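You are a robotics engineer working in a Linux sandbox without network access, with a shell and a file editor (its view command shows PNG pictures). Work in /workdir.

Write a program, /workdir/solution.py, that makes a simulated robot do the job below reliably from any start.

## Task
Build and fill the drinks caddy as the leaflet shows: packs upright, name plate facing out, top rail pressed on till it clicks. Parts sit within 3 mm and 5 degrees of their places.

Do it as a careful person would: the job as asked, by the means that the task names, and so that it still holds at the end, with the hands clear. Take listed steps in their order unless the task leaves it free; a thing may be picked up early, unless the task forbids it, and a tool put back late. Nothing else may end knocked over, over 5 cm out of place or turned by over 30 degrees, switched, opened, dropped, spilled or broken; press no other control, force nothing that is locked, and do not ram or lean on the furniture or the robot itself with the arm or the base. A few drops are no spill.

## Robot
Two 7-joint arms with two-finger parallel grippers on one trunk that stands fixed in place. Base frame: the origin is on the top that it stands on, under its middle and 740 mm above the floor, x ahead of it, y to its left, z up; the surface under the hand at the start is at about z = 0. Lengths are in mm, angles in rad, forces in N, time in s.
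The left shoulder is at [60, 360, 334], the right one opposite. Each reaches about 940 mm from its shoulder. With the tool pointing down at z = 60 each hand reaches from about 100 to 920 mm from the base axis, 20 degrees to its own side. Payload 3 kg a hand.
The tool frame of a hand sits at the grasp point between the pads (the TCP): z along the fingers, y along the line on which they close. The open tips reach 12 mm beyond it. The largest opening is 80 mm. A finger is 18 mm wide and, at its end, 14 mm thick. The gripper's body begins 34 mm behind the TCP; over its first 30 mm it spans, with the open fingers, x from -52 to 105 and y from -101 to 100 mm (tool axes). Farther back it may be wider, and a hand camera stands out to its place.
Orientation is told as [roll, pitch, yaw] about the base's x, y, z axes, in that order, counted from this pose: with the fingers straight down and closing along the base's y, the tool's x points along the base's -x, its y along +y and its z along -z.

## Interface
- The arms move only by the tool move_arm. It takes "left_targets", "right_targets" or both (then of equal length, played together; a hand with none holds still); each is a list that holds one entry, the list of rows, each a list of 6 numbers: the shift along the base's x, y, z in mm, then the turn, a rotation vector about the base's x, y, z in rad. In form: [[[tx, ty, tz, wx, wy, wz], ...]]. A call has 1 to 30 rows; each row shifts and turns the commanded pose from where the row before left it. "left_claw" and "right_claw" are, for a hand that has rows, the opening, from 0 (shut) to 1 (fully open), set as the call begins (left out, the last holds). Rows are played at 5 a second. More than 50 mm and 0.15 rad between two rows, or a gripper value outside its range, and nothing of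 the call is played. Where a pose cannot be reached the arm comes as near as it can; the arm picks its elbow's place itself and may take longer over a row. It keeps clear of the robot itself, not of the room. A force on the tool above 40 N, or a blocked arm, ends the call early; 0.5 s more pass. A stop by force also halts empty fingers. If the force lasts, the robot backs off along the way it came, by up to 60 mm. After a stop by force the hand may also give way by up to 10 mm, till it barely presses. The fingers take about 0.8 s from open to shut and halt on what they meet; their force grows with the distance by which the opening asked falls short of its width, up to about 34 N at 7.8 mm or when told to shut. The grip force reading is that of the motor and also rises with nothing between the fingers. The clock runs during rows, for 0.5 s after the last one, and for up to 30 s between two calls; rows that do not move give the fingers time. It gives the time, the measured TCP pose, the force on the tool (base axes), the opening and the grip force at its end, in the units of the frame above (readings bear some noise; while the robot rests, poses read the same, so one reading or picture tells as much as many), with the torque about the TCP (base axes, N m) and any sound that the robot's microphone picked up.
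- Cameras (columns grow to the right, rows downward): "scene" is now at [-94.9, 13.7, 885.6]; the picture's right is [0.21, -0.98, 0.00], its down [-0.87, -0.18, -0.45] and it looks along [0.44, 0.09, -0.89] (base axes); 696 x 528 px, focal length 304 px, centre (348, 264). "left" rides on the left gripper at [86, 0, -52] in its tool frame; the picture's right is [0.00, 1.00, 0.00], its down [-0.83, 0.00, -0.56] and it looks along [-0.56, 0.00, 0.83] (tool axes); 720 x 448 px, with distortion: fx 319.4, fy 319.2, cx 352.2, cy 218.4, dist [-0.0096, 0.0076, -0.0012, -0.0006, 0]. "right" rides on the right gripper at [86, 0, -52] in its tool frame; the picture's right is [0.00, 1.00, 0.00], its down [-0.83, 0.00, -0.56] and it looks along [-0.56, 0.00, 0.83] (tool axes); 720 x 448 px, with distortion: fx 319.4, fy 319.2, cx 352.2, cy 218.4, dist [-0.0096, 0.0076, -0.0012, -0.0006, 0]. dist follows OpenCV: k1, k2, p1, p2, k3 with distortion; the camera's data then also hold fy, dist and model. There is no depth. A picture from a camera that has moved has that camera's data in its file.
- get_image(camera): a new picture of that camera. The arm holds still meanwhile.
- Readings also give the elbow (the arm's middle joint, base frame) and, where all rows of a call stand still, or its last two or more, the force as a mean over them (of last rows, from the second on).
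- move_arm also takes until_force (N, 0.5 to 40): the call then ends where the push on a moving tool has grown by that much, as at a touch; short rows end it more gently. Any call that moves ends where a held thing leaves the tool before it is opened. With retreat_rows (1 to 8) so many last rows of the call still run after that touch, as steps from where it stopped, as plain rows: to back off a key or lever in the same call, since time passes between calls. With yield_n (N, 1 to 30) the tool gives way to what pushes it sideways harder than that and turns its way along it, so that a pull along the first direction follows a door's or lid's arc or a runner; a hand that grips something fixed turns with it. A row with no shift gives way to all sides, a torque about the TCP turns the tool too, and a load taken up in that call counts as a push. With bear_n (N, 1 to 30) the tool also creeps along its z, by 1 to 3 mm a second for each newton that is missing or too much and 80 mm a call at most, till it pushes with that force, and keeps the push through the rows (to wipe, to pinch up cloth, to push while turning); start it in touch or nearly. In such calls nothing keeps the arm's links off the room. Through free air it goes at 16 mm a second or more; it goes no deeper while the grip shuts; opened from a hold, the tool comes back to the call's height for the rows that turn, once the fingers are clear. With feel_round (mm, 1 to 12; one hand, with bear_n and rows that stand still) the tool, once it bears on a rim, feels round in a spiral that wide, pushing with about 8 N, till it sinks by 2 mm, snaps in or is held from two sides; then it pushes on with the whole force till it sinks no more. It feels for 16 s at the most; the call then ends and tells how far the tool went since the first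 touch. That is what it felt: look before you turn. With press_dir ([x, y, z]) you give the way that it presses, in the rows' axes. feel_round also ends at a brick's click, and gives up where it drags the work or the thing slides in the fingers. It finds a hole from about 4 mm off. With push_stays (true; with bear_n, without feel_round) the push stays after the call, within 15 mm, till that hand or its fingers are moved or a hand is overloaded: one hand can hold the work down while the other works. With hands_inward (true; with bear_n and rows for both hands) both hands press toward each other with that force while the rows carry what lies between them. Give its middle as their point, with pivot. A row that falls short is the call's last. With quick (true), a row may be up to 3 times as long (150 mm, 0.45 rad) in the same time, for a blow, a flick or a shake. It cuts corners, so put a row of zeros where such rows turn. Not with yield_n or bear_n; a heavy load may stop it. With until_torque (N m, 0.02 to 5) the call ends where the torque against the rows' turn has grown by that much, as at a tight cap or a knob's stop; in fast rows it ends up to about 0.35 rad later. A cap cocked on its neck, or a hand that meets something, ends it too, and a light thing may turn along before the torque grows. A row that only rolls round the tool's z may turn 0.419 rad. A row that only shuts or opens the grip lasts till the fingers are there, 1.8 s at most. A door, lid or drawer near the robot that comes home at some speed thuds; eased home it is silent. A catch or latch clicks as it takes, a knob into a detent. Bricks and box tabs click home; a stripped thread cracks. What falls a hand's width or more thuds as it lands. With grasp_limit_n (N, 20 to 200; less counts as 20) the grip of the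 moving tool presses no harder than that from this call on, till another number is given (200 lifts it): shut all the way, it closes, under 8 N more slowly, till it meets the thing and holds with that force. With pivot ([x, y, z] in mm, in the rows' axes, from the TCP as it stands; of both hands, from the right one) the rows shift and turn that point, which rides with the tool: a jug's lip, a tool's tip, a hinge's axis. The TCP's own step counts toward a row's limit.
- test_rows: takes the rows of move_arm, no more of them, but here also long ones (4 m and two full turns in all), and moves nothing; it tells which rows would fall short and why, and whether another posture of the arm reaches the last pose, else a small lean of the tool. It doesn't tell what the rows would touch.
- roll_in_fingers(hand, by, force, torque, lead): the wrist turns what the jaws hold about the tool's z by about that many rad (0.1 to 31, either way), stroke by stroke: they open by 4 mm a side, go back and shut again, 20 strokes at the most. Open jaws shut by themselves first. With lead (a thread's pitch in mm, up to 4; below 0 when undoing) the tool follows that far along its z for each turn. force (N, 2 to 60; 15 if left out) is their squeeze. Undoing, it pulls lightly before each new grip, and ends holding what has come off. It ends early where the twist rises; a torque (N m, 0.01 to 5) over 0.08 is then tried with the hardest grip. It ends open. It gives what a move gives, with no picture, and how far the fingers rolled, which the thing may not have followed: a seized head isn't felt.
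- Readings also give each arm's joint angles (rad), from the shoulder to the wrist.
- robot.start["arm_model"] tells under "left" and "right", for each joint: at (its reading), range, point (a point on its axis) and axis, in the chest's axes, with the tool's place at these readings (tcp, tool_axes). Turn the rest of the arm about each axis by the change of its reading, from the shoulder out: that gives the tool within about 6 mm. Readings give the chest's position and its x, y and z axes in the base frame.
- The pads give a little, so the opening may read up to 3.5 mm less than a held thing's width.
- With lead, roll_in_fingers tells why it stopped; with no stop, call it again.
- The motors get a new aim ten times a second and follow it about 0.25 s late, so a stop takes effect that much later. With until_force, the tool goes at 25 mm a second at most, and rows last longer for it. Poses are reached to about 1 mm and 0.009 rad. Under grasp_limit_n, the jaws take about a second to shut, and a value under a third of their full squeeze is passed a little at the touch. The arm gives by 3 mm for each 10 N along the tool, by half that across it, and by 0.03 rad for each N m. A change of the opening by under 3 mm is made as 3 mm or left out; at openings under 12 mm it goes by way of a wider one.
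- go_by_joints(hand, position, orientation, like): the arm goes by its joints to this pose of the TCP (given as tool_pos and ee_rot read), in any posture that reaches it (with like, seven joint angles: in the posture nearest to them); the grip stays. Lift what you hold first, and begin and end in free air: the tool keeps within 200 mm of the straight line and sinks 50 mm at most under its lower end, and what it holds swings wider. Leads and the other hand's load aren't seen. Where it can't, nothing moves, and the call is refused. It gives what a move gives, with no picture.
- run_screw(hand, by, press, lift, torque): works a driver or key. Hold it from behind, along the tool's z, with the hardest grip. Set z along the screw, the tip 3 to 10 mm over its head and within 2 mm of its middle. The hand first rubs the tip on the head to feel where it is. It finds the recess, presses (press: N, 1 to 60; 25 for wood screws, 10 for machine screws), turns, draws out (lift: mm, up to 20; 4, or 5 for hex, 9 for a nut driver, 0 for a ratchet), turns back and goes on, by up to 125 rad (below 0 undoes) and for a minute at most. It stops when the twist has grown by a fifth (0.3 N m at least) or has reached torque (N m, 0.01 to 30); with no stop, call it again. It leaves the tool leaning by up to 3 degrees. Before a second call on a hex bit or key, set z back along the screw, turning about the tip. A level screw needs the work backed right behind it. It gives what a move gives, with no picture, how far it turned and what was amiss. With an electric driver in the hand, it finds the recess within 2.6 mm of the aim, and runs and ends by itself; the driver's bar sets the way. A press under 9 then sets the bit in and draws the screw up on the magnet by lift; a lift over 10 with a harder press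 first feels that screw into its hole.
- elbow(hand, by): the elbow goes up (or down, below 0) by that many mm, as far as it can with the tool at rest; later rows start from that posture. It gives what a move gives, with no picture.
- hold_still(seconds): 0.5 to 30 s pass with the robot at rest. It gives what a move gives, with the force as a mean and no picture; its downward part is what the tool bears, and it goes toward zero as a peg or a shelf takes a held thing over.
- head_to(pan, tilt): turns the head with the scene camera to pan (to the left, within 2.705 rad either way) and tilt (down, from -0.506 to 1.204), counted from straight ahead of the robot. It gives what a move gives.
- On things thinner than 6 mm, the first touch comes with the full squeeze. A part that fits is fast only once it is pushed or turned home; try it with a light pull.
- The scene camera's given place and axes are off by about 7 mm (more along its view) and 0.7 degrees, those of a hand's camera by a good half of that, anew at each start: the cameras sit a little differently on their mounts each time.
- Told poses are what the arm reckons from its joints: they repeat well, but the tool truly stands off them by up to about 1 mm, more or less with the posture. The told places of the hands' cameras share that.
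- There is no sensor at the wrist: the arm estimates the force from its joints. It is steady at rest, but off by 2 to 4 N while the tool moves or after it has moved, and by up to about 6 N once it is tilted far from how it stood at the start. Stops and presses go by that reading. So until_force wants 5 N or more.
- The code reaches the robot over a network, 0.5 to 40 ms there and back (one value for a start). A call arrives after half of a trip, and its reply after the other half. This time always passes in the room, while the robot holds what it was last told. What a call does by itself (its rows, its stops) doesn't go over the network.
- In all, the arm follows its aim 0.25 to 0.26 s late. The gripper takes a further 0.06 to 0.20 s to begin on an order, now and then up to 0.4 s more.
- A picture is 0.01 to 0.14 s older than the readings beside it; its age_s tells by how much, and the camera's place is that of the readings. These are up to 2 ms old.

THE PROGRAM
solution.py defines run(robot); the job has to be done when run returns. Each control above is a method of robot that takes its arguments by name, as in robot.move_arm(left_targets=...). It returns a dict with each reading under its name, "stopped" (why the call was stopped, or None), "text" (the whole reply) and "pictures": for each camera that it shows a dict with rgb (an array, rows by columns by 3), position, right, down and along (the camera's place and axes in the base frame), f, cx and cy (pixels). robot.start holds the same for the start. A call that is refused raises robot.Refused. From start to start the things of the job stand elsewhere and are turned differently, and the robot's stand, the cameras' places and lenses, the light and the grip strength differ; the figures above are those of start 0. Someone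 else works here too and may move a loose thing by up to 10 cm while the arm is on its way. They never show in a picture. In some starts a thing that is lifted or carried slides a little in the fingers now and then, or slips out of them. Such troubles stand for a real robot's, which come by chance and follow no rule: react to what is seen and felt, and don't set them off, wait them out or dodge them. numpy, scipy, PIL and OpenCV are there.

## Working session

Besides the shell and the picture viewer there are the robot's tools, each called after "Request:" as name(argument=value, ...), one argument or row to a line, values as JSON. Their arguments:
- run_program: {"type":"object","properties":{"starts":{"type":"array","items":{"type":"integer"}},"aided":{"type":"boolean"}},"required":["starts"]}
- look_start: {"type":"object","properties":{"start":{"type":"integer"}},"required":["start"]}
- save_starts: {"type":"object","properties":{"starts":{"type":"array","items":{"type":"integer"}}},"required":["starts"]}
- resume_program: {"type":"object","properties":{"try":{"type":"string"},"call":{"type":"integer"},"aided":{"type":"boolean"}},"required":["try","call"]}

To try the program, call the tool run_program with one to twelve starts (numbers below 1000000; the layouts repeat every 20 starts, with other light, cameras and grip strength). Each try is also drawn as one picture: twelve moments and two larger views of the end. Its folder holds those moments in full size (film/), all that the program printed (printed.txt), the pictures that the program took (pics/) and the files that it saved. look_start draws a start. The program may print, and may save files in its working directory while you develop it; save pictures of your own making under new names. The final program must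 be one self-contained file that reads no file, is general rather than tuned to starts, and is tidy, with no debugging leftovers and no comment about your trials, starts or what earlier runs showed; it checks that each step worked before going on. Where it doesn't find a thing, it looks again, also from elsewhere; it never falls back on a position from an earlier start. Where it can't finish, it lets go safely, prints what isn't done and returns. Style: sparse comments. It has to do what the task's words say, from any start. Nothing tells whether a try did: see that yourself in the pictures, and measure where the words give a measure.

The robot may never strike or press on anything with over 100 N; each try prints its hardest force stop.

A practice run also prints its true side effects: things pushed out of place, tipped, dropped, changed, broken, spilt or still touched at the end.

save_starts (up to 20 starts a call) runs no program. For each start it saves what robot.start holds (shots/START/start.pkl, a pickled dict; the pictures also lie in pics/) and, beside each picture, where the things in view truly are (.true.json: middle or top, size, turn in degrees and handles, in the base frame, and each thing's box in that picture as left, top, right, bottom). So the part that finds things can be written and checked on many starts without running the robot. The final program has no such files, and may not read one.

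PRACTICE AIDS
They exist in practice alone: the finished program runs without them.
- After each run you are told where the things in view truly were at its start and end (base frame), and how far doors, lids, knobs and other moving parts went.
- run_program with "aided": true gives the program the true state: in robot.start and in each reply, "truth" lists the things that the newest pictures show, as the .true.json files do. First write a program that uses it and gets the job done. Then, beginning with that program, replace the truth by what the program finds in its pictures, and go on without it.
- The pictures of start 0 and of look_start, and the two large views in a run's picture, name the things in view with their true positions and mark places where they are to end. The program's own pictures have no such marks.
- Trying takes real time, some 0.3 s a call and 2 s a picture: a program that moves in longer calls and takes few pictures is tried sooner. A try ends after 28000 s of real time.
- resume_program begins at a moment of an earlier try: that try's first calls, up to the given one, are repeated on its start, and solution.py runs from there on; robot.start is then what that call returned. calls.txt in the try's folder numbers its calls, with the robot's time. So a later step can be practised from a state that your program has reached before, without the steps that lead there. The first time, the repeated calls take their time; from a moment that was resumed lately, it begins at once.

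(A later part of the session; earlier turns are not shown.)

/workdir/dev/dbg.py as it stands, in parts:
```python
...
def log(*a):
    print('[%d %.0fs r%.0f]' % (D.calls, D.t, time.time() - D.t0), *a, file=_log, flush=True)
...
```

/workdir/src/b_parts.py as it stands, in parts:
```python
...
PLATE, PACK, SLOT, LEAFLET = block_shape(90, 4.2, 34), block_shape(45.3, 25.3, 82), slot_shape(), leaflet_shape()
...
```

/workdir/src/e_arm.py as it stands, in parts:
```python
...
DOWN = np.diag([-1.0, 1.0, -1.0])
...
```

Request:
run_program(
  starts=[120,121,122,123,124,125,126,127,128,129,130,131],
)

```text
start 120: the program ran to its end; ended at 1505 s after 586 calls; force stops 0; side effects: none; picture: runs/026_start120/film.png
truly, at the start (base frame, mm): caddy base middle [294.0, 171.0, 9.0], turned -90.0 degrees; long side middle [228.0, 467.0, 37.0], turned -87.0 degrees; long side middle [293.0, 470.0, 37.0], turned -87.0 degrees; thick middle wall middle [363.0, 474.0, 44.0], turned -87.0 degrees; dark divider middle [226.0, -55.0, 33.0], turned 0.0 degrees; dark divider middle [226.0, -195.0, 33.0], turned 0.0 degrees; dark divider middle [272.0, -55.0, 33.0], turned 0.0 degrees; dark divider middle [272.0, -195.0, 33.0], turned 0.0 degrees; dark divider middle [318.0, -55.0, 33.0], turned 0.0 degrees; name plate middle [318.0, -195.0, 27.0], turned -90.0 degrees; orange drink pack middle [377.0, -160.0, 51.0], turned -152.0 degrees; cocoa drink pack middle [447.0, 41.0, 41.0], turned -169.0 degrees; lemon drink pack middle [529.0, -315.0, 23.0], turned 56.0 degrees; mint drink pack middle [364.0, -71.0, 51.0], turned -89.0 degrees; berry drink pack middle [402.0, -327.0, 23.0], turned 105.0 degrees; coffee drink pack middle [463.0, -125.0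, 51.0], turned 5.0 degrees
truly, at the end (base frame, mm): caddy base middle [294.0, 171.0, 9.0], turned -90.0 degrees; long side middle [252.0, 172.0, 37.0], turned 90.0 degrees; long side middle [334.0, 172.0, 37.0], turned 90.0 degrees; thick middle wall middle [293.0, 172.0, 44.0], turned 89.0 degrees; dark divider middle [293.0, 116.0, 41.0], turned -90.0 degrees; dark divider middle [293.0, 172.0, 41.0], turned -90.0 degrees; dark divider middle [294.0, 228.0, 41.0], turned -91.0 degrees; dark divider middle [293.0, 60.0, 41.0], turned -90.0 degrees; dark divider middle [294.0, 284.0, 41.0], turned -90.0 degrees; name plate middle [232.0, 171.0, 27.0], turned -90.0 degrees; orange drink pack middle [272.0, 256.0, 59.0], turned -91.0 degrees; cocoa drink pack middle [271.0, 200.0, 59.0], turned -90.0 degrees; lemon drink pack middle [570.0, -150.0, 41.0], turned -45.0 degrees; mint drink pack middle [364.0, -71.0, 51.0], turned -89.0 degrees; berry drink pack middle [317.0, 255.0, 59.0], turned 90.0 degrees; coffee drink pack middle [317.0, 199.0, 59.0], turned -90.0 degrees
Trying again: it may have slid in the fingers
Trying again: it slipped out of the fingers
solution.py:2299: UserWarning: Gimbal lock detected. Setting third angle to zero since it is not possible to uniquely determine all angles.
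  orig = getattr(cls, name); setattr(cls, name, lambda s, *a, **k: f(orig, s, *a, **k))
Trying again: it may have slid in the fingers
Trying again: it slipped out of the fingers
Trying again: it slipped out of the fingers
Trying again: it slipped out of the fingers
Trying again: it slipped out of the fingers
Trying again: it slipped out of the fingers
Trying again: it slipped out of the fingers
= o(s, *a, **k); log('      lag', G(s.aim, s.T), 'q', s.q); return r
  File "solution.py", line 1028, in rows
    self.call("move_arm", **{self.side + "_targets": [steps]}, **options)
    ~~~~~~~~~^^^^^^^^^^^^^^^^^^^^^^^^^^^^^^^^^^^^^^^^^^^^^^^^^^^^^^^^^^^^
  File "solution.py", line 959, in call
    reply = getattr(self.robot, control)(**arguments)
  File "solution.py", line 2249, in g
    if time.time() - D.t0 > D.limit: D.limit = 1e9; raise RuntimeError('real time limit')
                                                    ^^^^^^^^^^^^^^^^^^^^^^^^^^^^^^^^^^^^^
RuntimeError: real time limit

start 121: the program ran to its end; ended at 912 s after 430 calls; force stops 0; side effects: none; picture: runs/026_start121/film.png
truly, at the start (base frame, mm): caddy base middle [289.0, 185.0, 9.0], turned -89.0 degrees; long side middle [232.0, 502.0, 37.0], turned -89.0 degrees; long side middle [297.0, 502.0, 37.0], turned -89.0 degrees; thick middle wall middle [367.0, 503.0, 44.0], turned -89.0 degrees; dark divider middle [226.0, -55.0, 33.0], turned 0.0 degrees; dark divider middle [226.0, -195.0, 33.0], turned 0.0 degrees; dark divider middle [272.0, -55.0, 33.0], turned 0.0 degrees; dark divider middle [272.0, -195.0, 33.0], turned 0.0 degrees; dark divider middle [318.0, -55.0, 33.0], turned 0.0 degrees; name plate middle [318.0, -195.0, 27.0], turned -90.0 degrees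; orange drink pack middle [543.0, -135.0, 23.0], turned 102.0 degrees; cocoa drink pack middle [369.0, -151.0, 51.0], turned -178.0 degrees; lemon drink pack middle [537.0, -243.0, 23.0], turned -2.0 degrees; mint drink pack middle [437.0, -169.0, 51.0], turned -173.0 degrees; berry drink pack middle [364.0, -221.0, 51.0], turned -13.0 degrees; coffee drink pack middle [409.0, 53.0, 41.0], turned -148.0 degrees
truly, at the end (base frame, mm): caddy base middle [290.0, 187.0, 9.0], turned -89.0 degrees; long side middle [331.0, 188.0, 37.0], turned 91.0 degrees; long side middle [249.0, 188.0, 37.0], turned 91.0 degrees; thick middle wall middle [290.0, 188.0, 44.0], turned 90.0 degrees; dark divider middle [290.0, 188.0, 41.0], turned -89.0 degrees; dark divider middle [290.0, 244.0, 41.0], turned -90.0 degrees; dark divider middle [291.0, 76.0, 41.0], turned -89.0 degrees; dark divider middle [290.0, 132.0, 41.0], turned -90.0 degrees; dark divider middle [289.0, 300.0, 41.0], turned -90.0 degrees; name plate middle [229.0, 186.0, 27.0], turned -90.0 degrees; orange drink pack middle [266.0, 272.0, 59.0], turned 91.0 degrees; cocoa drink pack middle [267.0, 217.0, 59.0], turned 90.0 degrees; lemon drink pack middle [267.0, 159.0, 59.0], turned 90.0 degrees; mint drink pack middle [267.0, 103.0, 59.0], turned 91.0 degrees; berry drink pack middle [312.0, 273.0, 59.0], turned -89.0 degrees; coffee drink pack middle [314.0, 217.0, 59.0], turned 91.0 degrees
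solution.py:2299: UserWarning: Gimbal lock detected. Setting third angle to zero since it is not possible to uniquely determine all angles.
  orig = getattr(cls, name); setattr(cls, name, lambda s, *a, **k: f(orig, s, *a, **k))

start 122: the program ran to its end; ended at 1108 s after 489 calls; force stops 0; side effects: none; picture: runs/026_start122/film.png
truly, at the start (base frame, mm): caddy base middle [246.0, 75.0, 9.0], turned -6.0 degrees; long side middle [231.0, 393.0, 37.0], turned -87.0 degrees; long side middle [296.0, 396.0, 37.0], turned -87.0 degrees; thick middle wall middle [366.0, 400.0, 44.0], turned -87.0 degrees; dark divider middle [224.0, -155.0, 33.0], turned 0.0 degrees; dark divider middle [225.0, -295.0, 33.0], turned 0.0 degrees; dark divider middle [270.0, -154.0, 33.0], turned 0.0 degrees; dark divider middle [271.0, -294.0, 33.0], turned 0.0 degrees; dark divider middle [316.0, -154.0, 33.0], turned 0.0 degrees; name plate middle [317.0, -294.0, 27.0], turned -90.0 degrees; orange drink pack middle [412.0, -51.0, 41.0], turned -4.0 degrees; cocoa drink pack middle [379.0, -260.0, 51.0], turned -90.0 degrees; lemon drink pack middle [445.0, -331.0, 51.0], turned -90.0 degrees; mint drink pack middle [378.0, -116.0, 51.0], turned -90.0 degrees; berry drink pack middle [379.0, -332.0, 51.0], turned -90.0 degrees; coffee drink pack middle [445.0, -259.0, 51.0], turned -90.0 degrees
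truly, at the end (base frame, mm): caddy base middle [247.0, 75.0, 9.0], turned -5.0 degrees; long side middle [243.0, 34.0, 37.0], turned 175.0 degrees; long side middle [250.0, 116.0, 37.0], turned 175.0 degrees; thick middle wall middle [247.0, 75.0, 44.0], turned 175.0 degrees; dark divider middle [302.0, 70.0, 41.0], turned -5.0 degrees; dark divider middle [247.0, 75.0, 41.0], turned 175.0 degrees; dark divider middle [135.0, 85.0, 41.0], turned 175.0 degrees; dark divider middle [358.0, 65.0, 41.0], turned -5.0 degrees; dark divider middle [191.0, 80.0, 41.0], turned -5.0 degrees; name plate middle [242.0, 15.0, 27.0], turned -5.0 degrees; orange drink pack middle [161.0, 59.0, 59.0], turned -5.0 degrees; cocoa drink pack middle [216.0, 55.0, 59.0], turned 175.0 degrees; lemon drink pack middle [272.0, 51.0, 59.0], turned 175.0 degrees; mint drink pack middle [327.0, 45.0, 59.0], turned -5.0 degrees; berry drink pack middle [164.0, 105.0, 59.0], turned -5.0 degrees; coffee drink pack middle [220.0, 100.0, 59.0], turned 175.0 degrees
Trying again: it stopped 50 mm above its place

start 123: the program ran to its end; ended at 909 s after 422 calls; force stops 0; side effects: none; picture: runs/026_start123/film.png
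truly, at the start (base frame, mm): caddy base middle [293.0, 180.0, 9.0], turned -90.0 degrees; long side middle [224.0, 488.0, 37.0], turned -85.0 degrees; long side middle [289.0, 494.0, 37.0], turned -85.0 degrees; thick middle wall middle [359.0, 501.0, 44.0], turned -85.0 degrees; dark divider middle [226.0, -55.0, 33.0], turned 0.0 degrees; dark divider middle [226.0, -195.0, 33.0], turned 0.0 degrees; dark divider middle [272.0, -55.0, 33.0], turned 0.0 degrees; dark divider middle [272.0, -195.0, 33.0], turned 0.0 degrees; dark divider middle [318.0, -55.0, 33.0], turned 0.0 degrees; name plate middle [318.0, -195.0, 27.0], turned -90.0 degrees; orange drink pack middle [411.0, 51.0, 41.0], turned -58.0 degrees; cocoa drink pack middle [380.0, -161.0, 51.0], turned -90.0 degrees; lemon drink pack middle [450.0, -324.0, 13.0], turned 175.0 degrees; mint drink pack middle [366.0, -33.0, 51.0], turned 162.0 degrees; berry drink pack middle [380.0, -233.0, 51.0], turned -90.0 degrees; coffee drink pack middle [432.0, -152.0, 51.0], turned -70.0 degrees
truly, at the end (base frame, mm): caddy base middle [293.0, 181.0, 9.0], turned -90.0 degrees; long side middle [334.0, 181.0, 37.0], turned 90.0 degrees; long side middle [252.0, 182.0, 37.0], turned 90.0 degrees; thick middle wall middle [293.0, 182.0, 44.0], turned 90.0 degrees; dark divider middle [293.0, 126.0, 41.0], turned -90.0 degrees; dark divider middle [294.0, 182.0, 41.0], turned -90.0 degrees; dark divider middle [294.0, 237.0, 41.0], turned 90.0 degrees; dark divider middle [293.0, 70.0, 41.0], turned -90.0 degrees; dark divider middle [294.0, 293.0, 41.0], turned 90.0 degrees; name plate middle [232.0, 181.0, 27.0], turned -90.0 degrees; orange drink pack middle [269.0, 266.0, 59.0], turned -90.0 degrees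; cocoa drink pack middle [270.0, 209.0, 59.0], turned 89.0 degrees; lemon drink pack middle [271.0, 154.0, 59.0], turned -90.0 degrees; mint drink pack middle [270.0, 97.0, 59.0], turned 90.0 degrees; berry drink pack middle [317.0, 266.0, 59.0], turned 90.0 degrees; coffee drink pack middle [316.0, 209.0, 59.0], turned -88.0 degrees

start 124: the program ran to its end; ended at 1169 s after 489 calls; force stops 0; side effects: none; picture: runs/026_start124/film.png
truly, at the start (base frame, mm): caddy base middle [329.0, 180.0, 9.0], turned 130.0 degrees; long side middle [238.0, 485.0, 37.0], turned -90.0 degrees; long side middle [303.0, 485.0, 37.0], turned -90.0 degrees; thick middle wall middle [373.0, 485.0, 44.0], turned -90.0 degrees; dark divider middle [226.0, -55.0, 33.0], turned 0.0 degrees; dark divider middle [226.0, -195.0, 33.0], turned 0.0 degrees; dark divider middle [272.0, -55.0, 33.0], turned 0.0 degrees; dark divider middle [272.0, -195.0, 33.0], turned 0.0 degrees; dark divider middle [318.0, -55.0, 33.0], turned 0.0 degrees; name plate middle [318.0, -195.0, 27.0], turned -90.0 degrees; orange drink pack middle [461.0, -77.0, 51.0], turned 174.0 degrees; cocoa drink pack middle [365.0, -158.0, 51.0], turned 149.0 degrees; lemon drink pack middle [437.0, -237.0, 51.0], turned -135.0 degrees; mint drink pack middle [380.0, -17.0, 51.0], turned -90.0 degrees; berry drink pack middle [380.0, -233.0, 51.0], turned -90.0 degrees; coffee drink pack middle [427.0, -146.0, 51.0], turned 2.0 degrees
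truly, at the end (base frame, mm): caddy base middle [328.0, 182.0, 9.0], turned 130.0 degrees; long side middle [297.0, 156.0, 37.0], turned 130.0 degrees; long side middle [360.0, 209.0, 37.0], turned 130.0 degrees; thick middle wall middle [328.0, 182.0, 44.0], turned 130.0 degrees; dark divider middle [364.0, 139.0, 41.0], turned -50.0 degrees; dark divider middle [328.0, 182.0, 41.0], turned -50.0 degrees; dark divider middle [399.0, 96.0, 41.0], turned 130.0 degrees; dark divider middle [292.0, 225.0, 41.0], turned -50.0 degrees; dark divider middle [257.0, 268.0, 41.0], turned 130.0 degrees; name plate middle [375.0, 221.0, 27.0], turned 130.0 degrees; orange drink pack middle [399.0, 132.0, 59.0], turned 130.0 degrees; cocoa drink pack middle [363.0, 175.0, 59.0], turned -50.0 degrees; lemon drink pack middle [328.0, 218.0, 59.0], turned -50.0 degrees; mint drink pack middle [292.0, 261.0, 59.0], turned -50.0 degrees; berry drink pack middle [365.0, 104.0, 59.0], turned 130.0 degrees; coffee drink pack middle [328.0, 146.0, 59.0], turned -50.0 degrees
Trying again: it slipped out of the fingers
Trying again: it slipped out of the fingers
Trying again: it may have slid in the fingers

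start 125: the program ran to its end; ended at 1416 s after 577 calls; force stops 0; side effects: none; picture: runs/026_start125/film.png
truly, at the start (base frame, mm): caddy base middle [232.0, 89.0, 9.0], turned -157.0 degrees; long side middle [228.0, 383.0, 37.0], turned -86.0 degrees; long side middle [292.0, 387.0, 37.0], turned -86.0 degrees; thick middle wall middle [362.0, 392.0, 44.0], turned -86.0 degrees; dark divider middle [225.0, -158.0, 33.0], turned -3.0 degrees; dark divider middle [217.0, -298.0, 33.0], turned -3.0 degrees; dark divider middle [271.0, -161.0, 33.0], turned -3.0 degrees; dark divider middle [263.0, -300.0, 33.0], turned -3.0 degrees; dark divider middle [317.0, -163.0, 33.0], turned -3.0 degrees; name plate middle [309.0, -303.0, 27.0], turned -93.0 degrees; orange drink pack middle [529.0, -169.0, 15.0], turned 113.0 degrees; cocoa drink pack middle [365.0, -304.0, 51.0], turned -80.0 degrees; lemon drink pack middle [519.0, -387.0, 13.0], turned 75.0 degrees; mint drink pack middle [365.0, -128.0, 51.0], turned -117.0 degrees; berry drink pack middle [354.0, -369.0, 51.0], turned 5.0 degrees; coffee drink pack middle [417.0, -169.0, 51.0], turned 88.0 degrees
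truly, at the end (base frame, mm): caddy base middle [230.0, 88.0, 9.0], turned -157.0 degrees; long side middle [214.0, 126.0, 37.0], turned -157.0 degrees; long side middle [246.0, 51.0, 37.0], turned -157.0 degrees; thick middle wall middle [230.0, 88.0, 44.0], turned -157.0 degrees; dark divider middle [282.0, 110.0, 41.0], turned -157.0 degrees; dark divider middle [178.0, 66.0, 41.0], turned -157.0 degrees; dark divider middle [230.0, 88.0, 41.0], turned -157.0 degrees; dark divider middle [333.0, 132.0, 41.0], turned -157.0 degrees; dark divider middle [127.0, 45.0, 41.0], turned -157.0 degrees; name plate middle [206.0, 145.0, 27.0], turned -157.0 degrees; orange drink pack middle [298.0, 142.0, 59.0], turned 23.0 degrees; cocoa drink pack middle [247.0, 121.0, 59.0], turned -157.0 degrees; lemon drink pack middle [196.0, 99.0, 59.0], turned 23.0 degrees; mint drink pack middle [143.0, 77.0, 59.0], turned 23.0 degrees; berry drink pack middle [318.0, 100.0, 59.0], turned 23.0 degrees; coffee drink pack middle [264.0, 78.0, 59.0], turned -157.0 degrees
Trying again: it slipped out of the fingers
solution.py:2299: UserWarning: Gimbal lock detected. Setting third angle to zero since it is not possible to uniquely determine all angles.
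  orig = getattr(cls, name); setattr(cls, name, lambda s, *a, **k: f(orig, s, *a, **k))
Looking again: the base is missing
Looking again: the base is missing
Trying again: the base is not to be found
Looking again: the base is missing
Trying again: the base has been moved
Looking again: the base is missing
Looking again: the base is missing
Trying again: the base is not to be found
Looking again: the base is missing
py(robot))
         ~~~~^^^^^^^^^^^^
  File "solution.py", line 2219, in run
    job.work()
    ~~~~~~~~^^
  File "solution.py", line 1997, in work
    self.install(thing, task[2])
    ~~~~~~~~~~~~^^^^^^^^^^^^^^^^
  File "solution.py", line 2026, in install
    print("Trying again:", trouble)
    ~~~~~^^^^^^^^^^^^^^^^^^^^^^^^^^
  File "solution.py", line 2242, in print
    if D.troubles > D.max_troubles: D.max_troubles = 1e9; raise RuntimeError('too many troubles')
                                                          ^^^^^^^^^^^^^^^^^^^^^^^^^^^^^^^^^^^^^^^
RuntimeError: too many troubles

start 126: the program ran to its end; ended at 1131 s after 454 calls; force stops 0; side effects: none; picture: runs/026_start126/film.png
truly, at the start (base frame, mm): caddy base middle [243.0, 84.0, 9.0], turned 155.0 degrees; long side middle [229.0, 412.0, 37.0], turned -90.0 degrees; long side middle [294.0, 412.0, 37.0], turned -90.0 degrees; thick middle wall middle [364.0, 412.0, 44.0], turned -90.0 degrees; dark divider middle [226.0, -155.0, 33.0], turned 0.0 degrees; dark divider middle [226.0, -295.0, 33.0], turned 0.0 degrees; dark divider middle [272.0, -155.0, 33.0], turned 0.0 degrees; dark divider middle [272.0, -295.0, 33.0], turned 0.0 degrees; dark divider middle [318.0, -155.0, 33.0], turned 0.0 degrees; name plate middle [318.0, -295.0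, 27.0], turned -90.0 degrees; orange drink pack middle [443.0, -46.0, 41.0], turned -7.0 degrees; cocoa drink pack middle [363.0, -261.0, 51.0], turned 18.0 degrees; lemon drink pack middle [524.0, -318.0, 13.0], turned -85.0 degrees; mint drink pack middle [469.0, -184.0, 51.0], turned -68.0 degrees; berry drink pack middle [371.0, -325.0, 51.0], turned 77.0 degrees; coffee drink pack middle [446.0, -261.0, 51.0], turned -90.0 degrees
truly, at the end (base frame, mm): caddy base middle [242.0, 85.0, 9.0], turned 156.0 degrees; long side middle [261.0, 127.0, 37.0], turned 156.0 degrees; long side middle [223.0, 43.0, 37.0], turned 156.0 degrees; thick middle wall middle [242.0, 85.0, 44.0], turned 156.0 degrees; dark divider middle [226.0, -155.0, 33.0], turned 0.0 degrees; dark divider middle [226.0, -295.0, 33.0], turned 0.0 degrees; dark divider middle [237.0, 58.0, 35.0], turned 66.0 degrees; dark divider middle [272.0, -295.0, 33.0], turned 0.0 degrees; dark divider middle [189.0, 105.0, 64.0], turned -25.0 degrees; name plate middle [267.0, 141.0, 27.0], turned 156.0 degrees; orange drink pack middle [443.0, -46.0, 41.0], turned -7.0 degrees; cocoa drink pack middle [568.0, -200.0, 41.0], turned 90.0 degrees; lemon drink pack middle [524.0, -318.0, 13.0], turned -85.0 degrees; mint drink pack middle [469.0, -184.0, 51.0], turned -68.0 degrees; berry drink pack middle [371.0, -325.0, 51.0], turned 77.0 degrees; coffee drink pack middle [446.0, -261.0, 51.0], turned -90.0 degrees
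Trying again: it may have slid in the fingers
Trying again: it stopped 50 mm above its place
Trying again: it stopped 49 mm above its place
Trying again: it stopped 50 mm above its place
Trying again: the base has been moved
Trying again: the base has been moved
Trying again: the divider would not go in
Trying again: it stopped 50 mm above its place
Trying again: it stopped 50 mm above its place
Trying again: the base has been moved
py(robot))
         ~~~~^^^^^^^^^^^^
  File "solution.py", line 2219, in run
    job.work()
    ~~~~~~~~^^
  File "solution.py", line 1997, in work
    self.install(thing, task[2])
    ~~~~~~~~~~~~^^^^^^^^^^^^^^^^
  File "solution.py", line 2026, in install
    print("Trying again:", trouble)
    ~~~~~^^^^^^^^^^^^^^^^^^^^^^^^^^
  File "solution.py", line 2242, in print
    if D.troubles > D.max_troubles: D.max_troubles = 1e9; raise RuntimeError('too many troubles')
                                                          ^^^^^^^^^^^^^^^^^^^^^^^^^^^^^^^^^^^^^^^
RuntimeError: too many troubles

start 127: the program ran to its end; ended at 1363 s after 559 calls; force stops 0; side effects: none; picture: runs/026_start127/film.png
truly, at the start (base frame, mm): caddy base middle [242.0, 185.0, 9.0], turned -87.0 degrees; long side middle [234.0, 510.0, 37.0], turned -93.0 degrees; long side middle [299.0, 507.0, 37.0], turned -93.0 degrees; thick middle wall middle [369.0, 503.0, 44.0], turned -93.0 degrees; dark divider middle [219.0, -52.0, 33.0], turned 2.0 degrees; dark divider middle [223.0, -192.0, 33.0], turned 2.0 degrees; dark divider middle [265.0, -51.0, 33.0], turned 2.0 degrees; dark divider middle [269.0, -190.0, 33.0], turned 2.0 degrees; dark divider middle [311.0, -49.0, 33.0], turned 2.0 degrees; name plate middle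 [315.0, -189.0, 27.0], turned -88.0 degrees; orange drink pack middle [452.0, -86.0, 51.0], turned 150.0 degrees; cocoa drink pack middle [376.0, -153.0, 51.0], turned -88.0 degrees; lemon drink pack middle [531.0, -266.0, 13.0], turned 70.0 degrees; mint drink pack middle [351.0, -19.0, 51.0], turned -171.0 degrees; berry drink pack middle [410.0, -318.0, 13.0], turned 179.0 degrees; coffee drink pack middle [529.0, -122.0, 23.0], turned 21.0 degrees
truly, at the end (base frame, mm): caddy base middle [242.0, 186.0, 9.0], turned -87.0 degrees; long side middle [201.0, 184.0, 37.0], turned 94.0 degrees; long side middle [283.0, 189.0, 37.0], turned 94.0 degrees; thick middle wall middle [242.0, 186.0, 44.0], turned 93.0 degrees; dark divider middle [245.0, 131.0, 41.0], turned -87.0 degrees; dark divider middle [242.0, 187.0, 41.0], turned -87.0 degrees; dark divider middle [239.0, 242.0, 41.0], turned 94.0 degrees; dark divider middle [249.0, 75.0, 41.0], turned -87.0 degrees; dark divider middle [235.0, 298.0, 41.0], turned 93.0 degrees; name plate middle [181.0, 181.0, 27.0], turned -87.0 degrees; orange drink pack middle [214.0, 269.0, 59.0], turned -86.0 degrees; cocoa drink pack middle [218.0, 212.0, 59.0], turned -86.0 degrees; lemon drink pack middle [221.0, 157.0, 59.0], turned 93.0 degrees; mint drink pack middle [224.0, 100.0, 59.0], turned 93.0 degrees; berry drink pack middle [261.0, 272.0, 59.0], turned 93.0 degrees; coffee drink pack middle [264.0, 215.0, 59.0], turned 95.0 degrees
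Trying again: it slipped out of the fingers
Trying again: it slipped out of the fingers
solution.py:2299: UserWarning: Gimbal lock detected. Setting third angle to zero since it is not possible to uniquely determine all angles.
  orig = getattr(cls, name); setattr(cls, name, lambda s, *a, **k: f(orig, s, *a, **k))
Trying again: it slipped out of the fingers
Trying again: it slipped out of the fingers

start 128: the program ran to its end; ended at 180 s after 102 calls; force stops 0; side effects: caddy cocoa is still touched; picture: runs/026_start128/film.png
truly, at the start (base frame, mm): caddy base middle [258.0, 195.0, 9.0], turned 178.0 degrees; long side middle [233.0, 507.0, 37.0], turned -90.0 degrees; long side middle [298.0, 507.0, 37.0], turned -90.0 degrees; thick middle wall middle [368.0, 508.0, 44.0], turned -90.0 degrees; dark divider middle [226.0, -55.0, 33.0], turned 0.0 degrees; dark divider middle [226.0, -195.0, 33.0], turned 0.0 degrees; dark divider middle [272.0, -55.0, 33.0], turned 0.0 degrees; dark divider middle [272.0, -195.0, 33.0], turned 0.0 degrees; dark divider middle [318.0, -55.0, 33.0], turned 0.0 degrees; name plate middle [318.0, -195.0, 27.0], turned -90.0 degrees; orange drink pack middle [457.0, -92.0, 51.0], turned -123.0 degrees; cocoa drink pack middle [396.0, -165.0, 51.0], turned 37.0 degrees; lemon drink pack middle [446.0, -233.0, 51.0], turned -90.0 degrees; mint drink pack middle [420.0, -23.0, 51.0], turned 106.0 degrees; berry drink pack middle [380.0, -233.0, 51.0], turned -90.0 degrees; coffee drink pack middle [544.0, -144.0, 23.0], turned 0.0 degrees
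truly, at the end (base frame, mm): caddy base middle [258.0, 195.0, 9.0], turned 178.0 degrees; long side middle [233.0, 507.0, 37.0], turned -90.0 degrees; long side middle [298.0, 507.0, 37.0], turned -90.0 degrees; thick middle wall middle [368.0, 508.0, 44.0], turned -90.0 degrees; dark divider middle [226.0, -55.0, 33.0], turned 0.0 degrees; dark divider middle [226.0, -195.0, 33.0], turned 0.0 degrees; dark divider middle [272.0, -55.0, 33.0], turned 0.0 degrees; dark divider middle [272.0, -195.0, 33.0], turned 0.0 degrees; dark divider middle [318.0, -55.0, 33.0], turned 0.0 degrees; name plate middle [318.0, -195.0, 27.0], turned -90.0 degrees; orange drink pack middle [457.0, -92.0, 51.0], turned -123.0 degrees; cocoa drink pack middle [474.0, -746.0, 244.0], turned -43.0 degrees; lemon drink pack middle [446.0, -233.0, 51.0], turned -90.0 degrees; mint drink pack middle [420.0, -23.0, 51.0], turned 106.0 degrees; berry drink pack middle [380.0, -233.0, 51.0], turned -90.0 degrees; coffee drink pack middle [544.0, -144.0, 23.0], turned 0.0 degrees
Trying again: the right arm refused: it found no way there; nothing moved
Trying again: the right arm refused: it found no way there; nothing moved
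Trying again: the right arm refused: it found no way there; nothing moved
Trying again: the right arm refused: it found no way there; nothing moved
Trying again: the right arm refused: it found no way there; nothing moved
Trying again: the right arm refused: it found no way there; nothing moved
Trying again: the right arm refused: it found no way there; nothing moved
Trying again: the right arm refused: it found no way there; nothing moved
Trying again: the right arm refused: it found no way there; nothing moved
Trying again: the right arm refused: it found no way there; nothing moved
Trying again: the right arm refused: it found no way there; nothing moved
the right arm refused: it found no way there; nothing moved
the right arm refused: it found no way there; nothing moved
xception occurred:

Traceback (most recent call last):
  File "solution.py", line 2406, in run
    try: _run(Spy(robot))
         ~~~~^^^^^^^^^^^^
  File "solution.py", line 2219, in run
    job.work()
    ~~~~~~~~^^
  File "solution.py", line 2002, in work
    print("Trying again:", trouble)
    ~~~~~^^^^^^^^^^^^^^^^^^^^^^^^^^
  File "solution.py", line 2242, in print
    if D.troubles > D.max_troubles: D.max_troubles = 1e9; raise RuntimeError('too many troubles')
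                                                          ^^^^^^^^^^^^^^^^^^^^^^^^^^^^^^^^^^^^^^^
RuntimeError: too many troubles

start 129: the program ran to its end; ended at 1055 s after 465 calls; force stops 0; side effects: none; picture: runs/026_start129/film.png
truly, at the start (base frame, mm): caddy base middle [322.0, 213.0, 9.0], turned -178.0 degrees; long side middle [224.0, 478.0, 37.0], turned -85.0 degrees; long side middle [288.0, 484.0, 37.0], turned -85.0 degrees; thick middle wall middle [358.0, 491.0, 44.0], turned -85.0 degrees; dark divider middle [226.0, -55.0, 33.0], turned 0.0 degrees; dark divider middle [226.0, -195.0, 33.0], turned 0.0 degrees; dark divider middle [272.0, -55.0, 33.0], turned 0.0 degrees; dark divider middle [272.0, -195.0, 33.0], turned 0.0 degrees; dark divider middle [318.0, -55.0, 33.0], turned 0.0 degrees; name plate middle [318.0, -195.0, 27.0], turned -90.0 degrees; orange drink pack middle [446.0, -89.0, 51.0], turned -90.0 degrees; cocoa drink pack middle [380.0, -161.0, 51.0], turned -90.0 degrees; lemon drink pack middle [533.0, -265.0, 13.0], turned 86.0 degrees; mint drink pack middle [362.0, -15.0, 51.0], turned -171.0 degrees; berry drink pack middle [380.0, -233.0, 51.0], turned -90.0 degrees; coffee drink pack middle [446.0, -161.0, 51.0], turned -90.0 degrees
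truly, at the end (base frame, mm): caddy base middle [323.0, 216.0, 9.0], turned -177.0 degrees; long side middle [224.0, 478.0, 37.0], turned -85.0 degrees; long side middle [288.0, 484.0, 37.0], turned -85.0 degrees; thick middle wall middle [358.0, 491.0, 44.0], turned -85.0 degrees; dark divider middle [226.0, -55.0, 33.0], turned 0.0 degrees; dark divider middle [226.0, -195.0, 33.0], turned 0.0 degrees; dark divider middle [272.0, -55.0, 33.0], turned 0.0 degrees; dark divider middle [272.0, -195.0, 33.0], turned 0.0 degrees; dark divider middle [318.0, -55.0, 33.0], turned 0.0 degrees; name plate middle [319.0, 277.0, 27.0], turned -177.0 degrees; orange drink pack middle [446.0, -89.0, 51.0], turned -90.0 degrees; cocoa drink pack middle [567.0, -351.0, 41.0], turned 179.0 degrees; lemon drink pack middle [533.0, -265.0, 13.0], turned 86.0 degrees; mint drink pack middle [362.0, -15.0, 51.0], turned -171.0 degrees; berry drink pack middle [380.0, -233.0, 51.0], turned -90.0 degrees; coffee drink pack middle [446.0, -161.0, 51.0], turned -90.0 degrees
Trying again: it slipped out of the fingers
Looking again: the name plate is missing
Trying again: it could not be taken
Trying again: it could not be taken
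Trying again: the name plate lay where no grip suited it
Looking again: the name plate is missing
Trying again: it is no longer there
Trying again: no grip suits it
Trying again: no grip suits it
Giving up: no grip suits it
back (most recent call last):
  File "solution.py", line 2406, in run
    try: _run(Spy(robot))
         ~~~~^^^^^^^^^^^^
  File "solution.py", line 2222, in run
    print("Not done:", ", ".join(name for step in job.todo for name, _, _ in step))
    ~~~~~^^^^^^^^^^^^^^^^^^^^^^^^^^^^^^^^^^^^^^^^^^^^^^^^^^^^^^^^^^^^^^^^^^^^^^^^^^
  File "solution.py", line 2242, in print
    if D.troubles > D.max_troubles: D.max_troubles = 1e9; raise RuntimeError('too many troubles')
                                                          ^^^^^^^^^^^^^^^^^^^^^^^^^^^^^^^^^^^^^^^
RuntimeError: too many troubles

start 130: the program ran to its end; ended at 977 s after 438 calls; force stops 0; side effects: none; picture: runs/026_start130/film.png
truly, at the start (base frame, mm): caddy base middle [300.0, 209.0, 9.0], turned -177.0 degrees; long side middle [238.0, 485.0, 37.0], turned -90.0 degrees; long side middle [303.0, 485.0, 37.0], turned -90.0 degrees; thick middle wall middle [373.0, 485.0, 44.0], turned -90.0 degrees; dark divider middle [226.0, -55.0, 33.0], turned 0.0 degrees; dark divider middle [226.0, -195.0, 33.0], turned 0.0 degrees; dark divider middle [272.0, -55.0, 33.0], turned 0.0 degrees; dark divider middle [272.0, -195.0, 33.0], turned 0.0 degrees; dark divider middle [318.0, -55.0, 33.0], turned 0.0 degrees; name plate middle [318.0, -195.0, 27.0], turned -90.0 degrees; orange drink pack middle [446.0, -89.0, 51.0], turned -90.0 degrees; cocoa drink pack middle [380.0, -161.0, 51.0], turned -90.0 degrees; lemon drink pack middle [446.0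, -233.0, 51.0], turned -90.0 degrees; mint drink pack middle [379.0, -4.0, 51.0], turned -27.0 degrees; berry drink pack middle [380.0, -233.0, 51.0], turned -90.0 degrees; coffee drink pack middle [446.0, -161.0, 51.0], turned -90.0 degrees
truly, at the end (base frame, mm): caddy base middle [298.0, 208.0, 9.0], turned -177.0 degrees; long side middle [301.0, 168.0, 37.0], turned -176.0 degrees; long side middle [296.0, 249.0, 37.0], turned -177.0 degrees; thick middle wall middle [299.0, 208.0, 44.0], turned -177.0 degrees; dark divider middle [298.0, 208.0, 41.0], turned 3.0 degrees; dark divider middle [354.0, 211.0, 41.0], turned -177.0 degrees; dark divider middle [242.0, 204.0, 41.0], turned 3.0 degrees; dark divider middle [410.0, 215.0, 41.0], turned 3.0 degrees; dark divider middle [186.0, 201.0, 41.0], turned 3.0 degrees; name plate middle [294.0, 269.0, 27.0], turned -177.0 degrees; orange drink pack middle [381.0, 237.0, 59.0], turned 3.0 degrees; cocoa drink pack middle [325.0, 233.0, 59.0], turned 3.0 degrees; lemon drink pack middle [269.0, 230.0, 59.0], turned 4.0 degrees; mint drink pack middle [213.0, 226.0, 59.0], turned 4.0 degrees; berry drink pack middle [383.0, 192.0, 59.0], turned -177.0 degrees; coffee drink pack middle [327.0, 186.0, 59.0], turned 3.0 degrees
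Trying again: it did not click

start 131: the program ran to its end; ended at 1040 s after 455 calls; force stops 0; side effects: none; picture: runs/026_start131/film.png
truly, at the start (base frame, mm): caddy base middle [318.0, 184.0, 9.0], turned -96.0 degrees; long side middle [238.0, 485.0, 37.0], turned -90.0 degrees; long side middle [303.0, 485.0, 37.0], turned -90.0 degrees; thick middle wall middle [373.0, 485.0, 44.0], turned -90.0 degrees; dark divider middle [223.0, -56.0, 33.0], turned -1.0 degrees; dark divider middle [222.0, -196.0, 33.0], turned -1.0 degrees; dark divider middle [269.0, -57.0, 33.0], turned -1.0 degrees; dark divider middle [268.0, -197.0, 33.0], turned -1.0 degrees; dark divider middle [315.0, -57.0, 33.0], turned -1.0 degrees; name plate middle [314.0, -197.0, 27.0], turned -91.0 degrees; orange drink pack middle [460.0, -49.0, 51.0], turned 81.0 degrees; cocoa drink pack middle [376.0, -164.0, 51.0], turned -91.0 degrees; lemon drink pack middle [459.0, -260.0, 51.0], turned -177.0 degrees; mint drink pack middle [378.0, -20.0, 51.0], turned -91.0 degrees; berry drink pack middle [392.0, -242.0, 51.0], turned 100.0 degrees; coffee drink pack middle [442.0, -164.0, 51.0], turned -91.0 degrees
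truly, at the end (base frame, mm): caddy base middle [318.0, 185.0, 9.0], turned -96.0 degrees; long side middle [360.0, 180.0, 37.0], turned 84.0 degrees; long side middle [278.0, 189.0, 37.0], turned 84.0 degrees; thick middle wall middle [318.0, 184.0, 44.0], turned 84.0 degrees; dark divider middle [307.0, 73.0, 41.0], turned -96.0 degrees; dark divider middle [324.0, 240.0, 41.0], turned -96.0 degrees; dark divider middle [313.0, 128.0, 41.0], turned -96.0 degrees; dark divider middle [330.0, 296.0, 41.0], turned -96.0 degrees; dark divider middle [318.0, 184.0, 41.0], turned -96.0 degrees; name plate middle [257.0, 190.0, 27.0], turned -96.0 degrees; orange drink pack middle [304.0, 270.0, 59.0], turned 84.0 degrees; cocoa drink pack middle [298.0, 215.0, 59.0], turned -96.0 degrees; lemon drink pack middle [293.0, 159.0, 59.0], turned -96.0 degrees; mint drink pack middle [287.0, 102.0, 59.0], turned -96.0 degrees; berry drink pack middle [350.0, 266.0, 59.0], turned -96.0 degrees; coffee drink pack middle [344.0, 210.0, 59.0], turned -95.0 degrees
Trying again: it stopped 50 mm above its place
```

```bash
cd /workdir; cp -r src dev/bak/src_0630; cat > dev/lg.sh <<'EOF'
#!/bin/bash
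# lg.sh run_start [from] [to] : key lines
grep -nE "INSTALL|TAKE|PRINT|CHECKED|HANDOVER|INSPECT|inspected|FIND AGAIN|found again|DRAG|dragged|DROPPED|lettering|PLATE|LAY|SET DOWN|TAMP|UNFOLD|STRAIGHTEN|limit at" /workdir/runs/$1/log.txt | awk -F: -v a=${2:-0} -v b=${3:-99999} '$1>=a && $1<=b' | cut -c1-${W:-200}
EOF
chmod +x dev/lg.sh; dev/lg.sh 026_start128 | head -20; sed -n '108,135p' runs/026_start128/log.txt | cut -c1-220
```

```text
20:[16 29s r65] STRAIGHTEN left [ 0.58 -0.21  0.6   2.83 -0.52  1.   -0.54] -> [ 1.09 -0.18  0.07  2.82 -0.62  1.05 -0.47] lag [ 0.46  0.45  0.22 -0.3   0.28  0.04]
23:[18 32s r71] STRAIGHTEN left [ 1.04 -0.51 -0.72  3.03 -0.6   0.6  -1.71] -> [ 1.04 -0.51 -0.72  3.03 -0.6   0.6  -1.71] lag [ 0.07  0.25  0.09 -0.03  0.06  0.1 ]
29:[22 38s r82] STRAIGHTEN left [ 1.36 -0.46 -0.89  2.94 -0.65  0.6  -2.58] -> [ 0.67 -0.33 -0.03  2.98 -0.01  0.5  -3.01] lag [-0.08  0.36 -0.06  0.07  0.23 -0.06]
50:[40 83s r161] STRAIGHTEN right [0.55 0.39 0.41 1.62 0.06 1.73 0.37] -> [0.87 0.36 0.03 1.62 0.16 1.74 0.28] lag [-0.08 -0.31 -0.42  0.1   0.03 -0.14]
83:[51 103s r332] === INSTALL name plate
86:[52 135s r370] STRAIGHTEN right [ 1.32 -0.61 -0.89  3.03 -0.78  0.68  1.58] -> [ 1.32 -0.61 -0.89  3.03 -0.78  0.68  1.58] lag [-0.01  0.08  0.28  0.07 -0.1   0.16]
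88:[53 135s r372] lettering 1 [0.55, 0.034]
89:[53 135s r372] PLATE read [ -0.28   0.33   0.27   0.01   0.03 179.97]
90:[53 135s r375] TAKE cocoa right [ 396.6 -165.     9.9   -0.1   -0.2   37.5] grasp [  0.    0.   72.  180.  -11.5 180. ] w 25.3 cost 0.2 goal [ 568. -250.    0.    0.    0.    0.]
94:[55 142s r382] STRAIGHTEN right [ 2.18 -0.4  -1.73  2.6  -0.63  0.8   0.34] -> [ 2.49 -0.1  -1.98  2.63 -0.2   0.68  0.03] lag [-0.42  0.35 -0.16  0.   -0.06  0.01]
107:[60 147s r395] SET DOWN cocoa
113:[62 154s r417] PRINT Trying again: the right arm refused: it found no way there; nothing moved
114:[62 154s r417] SET DOWN cocoa
120:[64 157s r423] PRINT Trying again: the right arm refused: it found no way there; nothing moved
121:[64 157s r423] LAY DOWN cocoa
127:[66 158s r429] PRINT Trying again: the right arm refused: it found no way there; nothing moved
128:[66 158s r429] SET DOWN cocoa
134:[68 160s r434] PRINT Trying again: the right arm refused: it found no way there; nothing moved
135:[68 160s r434] LAY DOWN cocoa
141:[70 162s r440] PRINT Trying again: the right arm refused: it found no way there; nothing moved
[61 153s r413]     move_arm r 20 {} p [470.3, -742.7, 273.6] F [0.7, 1.5, 0.1] w 25.2 gf 39.6  
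[61 153s r413]       lag [-0.13 -0.05 -0.11 -0.05  0.14  0.04] q [ 1.11 -0.43 -1.77  2.08 -0.49  1.03  0.34]
[62 154s r416]     elbow r 0 {'hand': 'right', 'by': 200} p [470.7, -742.2, 273.7] F [-0.6, -0.1, 0.5] w 25.2 gf 40.4  right hand out of reach, approached as far as the arm can: row 1
[62 154s r417] go failed right [ 470.2 -742.2  273.9  180.    -0.   137. ] at [ 470.4 -741.7  273.8 -179.9   -0.1  137.2] q [ 1.24 -0.27 -1.94  2.09 -0.3   0.98  0.21] planned [-0.75  0.1   0.    2.1   0.    0.94 -0.  ]
[62 154s r417] go failed right [ 567.8 -250.    96.8  180.   -11.1  180. ] at [ 470.4 -741.7  273.8 -179.9   -0.1  137.2] q [ 1.24 -0.27 -1.94  2.09 -0.3   0.98  0.21] planned [0.2  0.39 0.   2.18 0.06 0.76 0.16]
[62 154s r417] PRINT Trying again: the right arm refused: it found no way there; nothing moved
[62 154s r417] SET DOWN cocoa
[63 156s r420]     move_arm r 2 {} p [470.5, -742.6, 274.5] F [-0.8, -0.2, 0.8] w 25.2 gf 40.0  
[63 156s r420]       lag [-0.02  0.02  0.72 -0.05  0.2   0.18] q [ 1.24 -0.27 -1.94  2.09 -0.3   0.98  0.21]
[64 157s r423]     elbow r 0 {'hand': 'right', 'by': 200} p [470.9, -742.5, 274.1] F [-0.3, -0.5, 0.7] w 25.2 gf 39.6  right hand out of reach, approached as far as the arm can: row 1
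[64 157s r423] go failed right [ 470.2 -742.2  273.9  180.    -0.   137. ] at [ 470.6 -742.   274.2  180.     0.   137.1] q [ 1.43 -0.18 -2.15  2.09 -0.18  0.95  0.13] planned [-0.75  0.1   0.    2.1   0.    0.94 -0.  ]
[64 157s r423] go failed right [ 520.8 -350.    96.8  180.   -11.1  180. ] at [ 470.6 -742.   274.2  180.     0.   137.1] q [ 1.43 -0.18 -2.15  2.09 -0.18  0.95  0.13] planned [0.02 0.26 0.   2.39 0.01 0.68 0.02]
[64 157s r423] PRINT Trying again: the right arm refused: it found no way there; nothing moved
[64 157s r423] LAY DOWN cocoa
[65 158s r426]     move_arm r 2 {} p [470.3, -742.6, 274.0] F [-0.2, -0.6, 0.6] w 25.2 gf 40.2  
[65 158s r426]       lag [-0.22  0.02  0.21  0.09 -0.24  0.06] q [ 1.43 -0.18 -2.15  2.1  -0.18  0.95  0.12]
[66 158s r428]     elbow r 0 {'hand': 'right', 'by': 200} p [470.3, -742.6, 274.0] F [-0.3, -0.6, 0.6] w 25.2 gf 40.1  right hand out of reach, approached as far as the arm can: row 1
[66 158s r429] go failed right [ 470.2 -742.2  273.9  180.    -0.   137. ] at [ 470.  -742.1  274.1  179.7    0.1  137.1] q [ 1.43 -0.18 -2.15  2.1  -0.18  0.95  0.12] planned [-0.75  0.1   0.    2.1   0.    0.94 -0.  ]
[66 158s r429] go failed right [ 610.8 -254.5  114.8  180.     0.  -132.9] at [ 470.  -742.1  274.1  179.7    0.1  137.1] q [ 1.43 -0.18 -2.15  2.1  -0.18  0.95  0.12] planned [ 0.19  0.38  0.    2.18  0.    0.58 -0.63]
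[66 158s r429] PRINT Trying again: the right arm refused: it found no way there; nothing moved
[66 158s r429] SET DOWN cocoa
[67 160s r431]     move_arm r 2 {} p [470.3, -742.6, 274.0] F [-0.3, -0.5, 0.7] w 25.2 gf 39.6  
[67 160s r431]       lag [-0.22  0.02  0.21  0.09 -0.24  0.06] q [ 1.43 -0.18 -2.15  2.1  -0.18  0.95  0.12]
[68 160s r433]     elbow r 0 {'hand': 'right', 'by': 200} p [470.3, -742.6, 274.0] F [-0.1, -0.5, 0.5] w 25.2 gf 40.2  right hand out of reach, approached as far as the arm can: row 1
[68 160s r434] go failed right [ 470.2 -742.2  273.9  180.    -0.   137. ] at [ 470.  -742.1  274.1  179.8    0.1  137.1] q [ 1.43 -0.18 -2.15  2.1  -0.18  0.95  0.12] planned [-0.75  0.1   0.    2.1   0.    0.94 -0.  ]
[68 160s r434] go failed right [ 520.8 -350.    96.8  180.   -11.1  180. ] at [ 470.  -742.1  274.1  179.8    0.1  137.1] q [ 1.43 -0.18 -2.15  2.1  -0.18  0.95  0.12] planned [0.02 0.26 0.   2.39 0.01 0.68 0.02]
[68 160s r434] PRINT Trying again: the right arm refused: it found no way there; nothing moved
[68 160s r434] LAY DOWN cocoa
```

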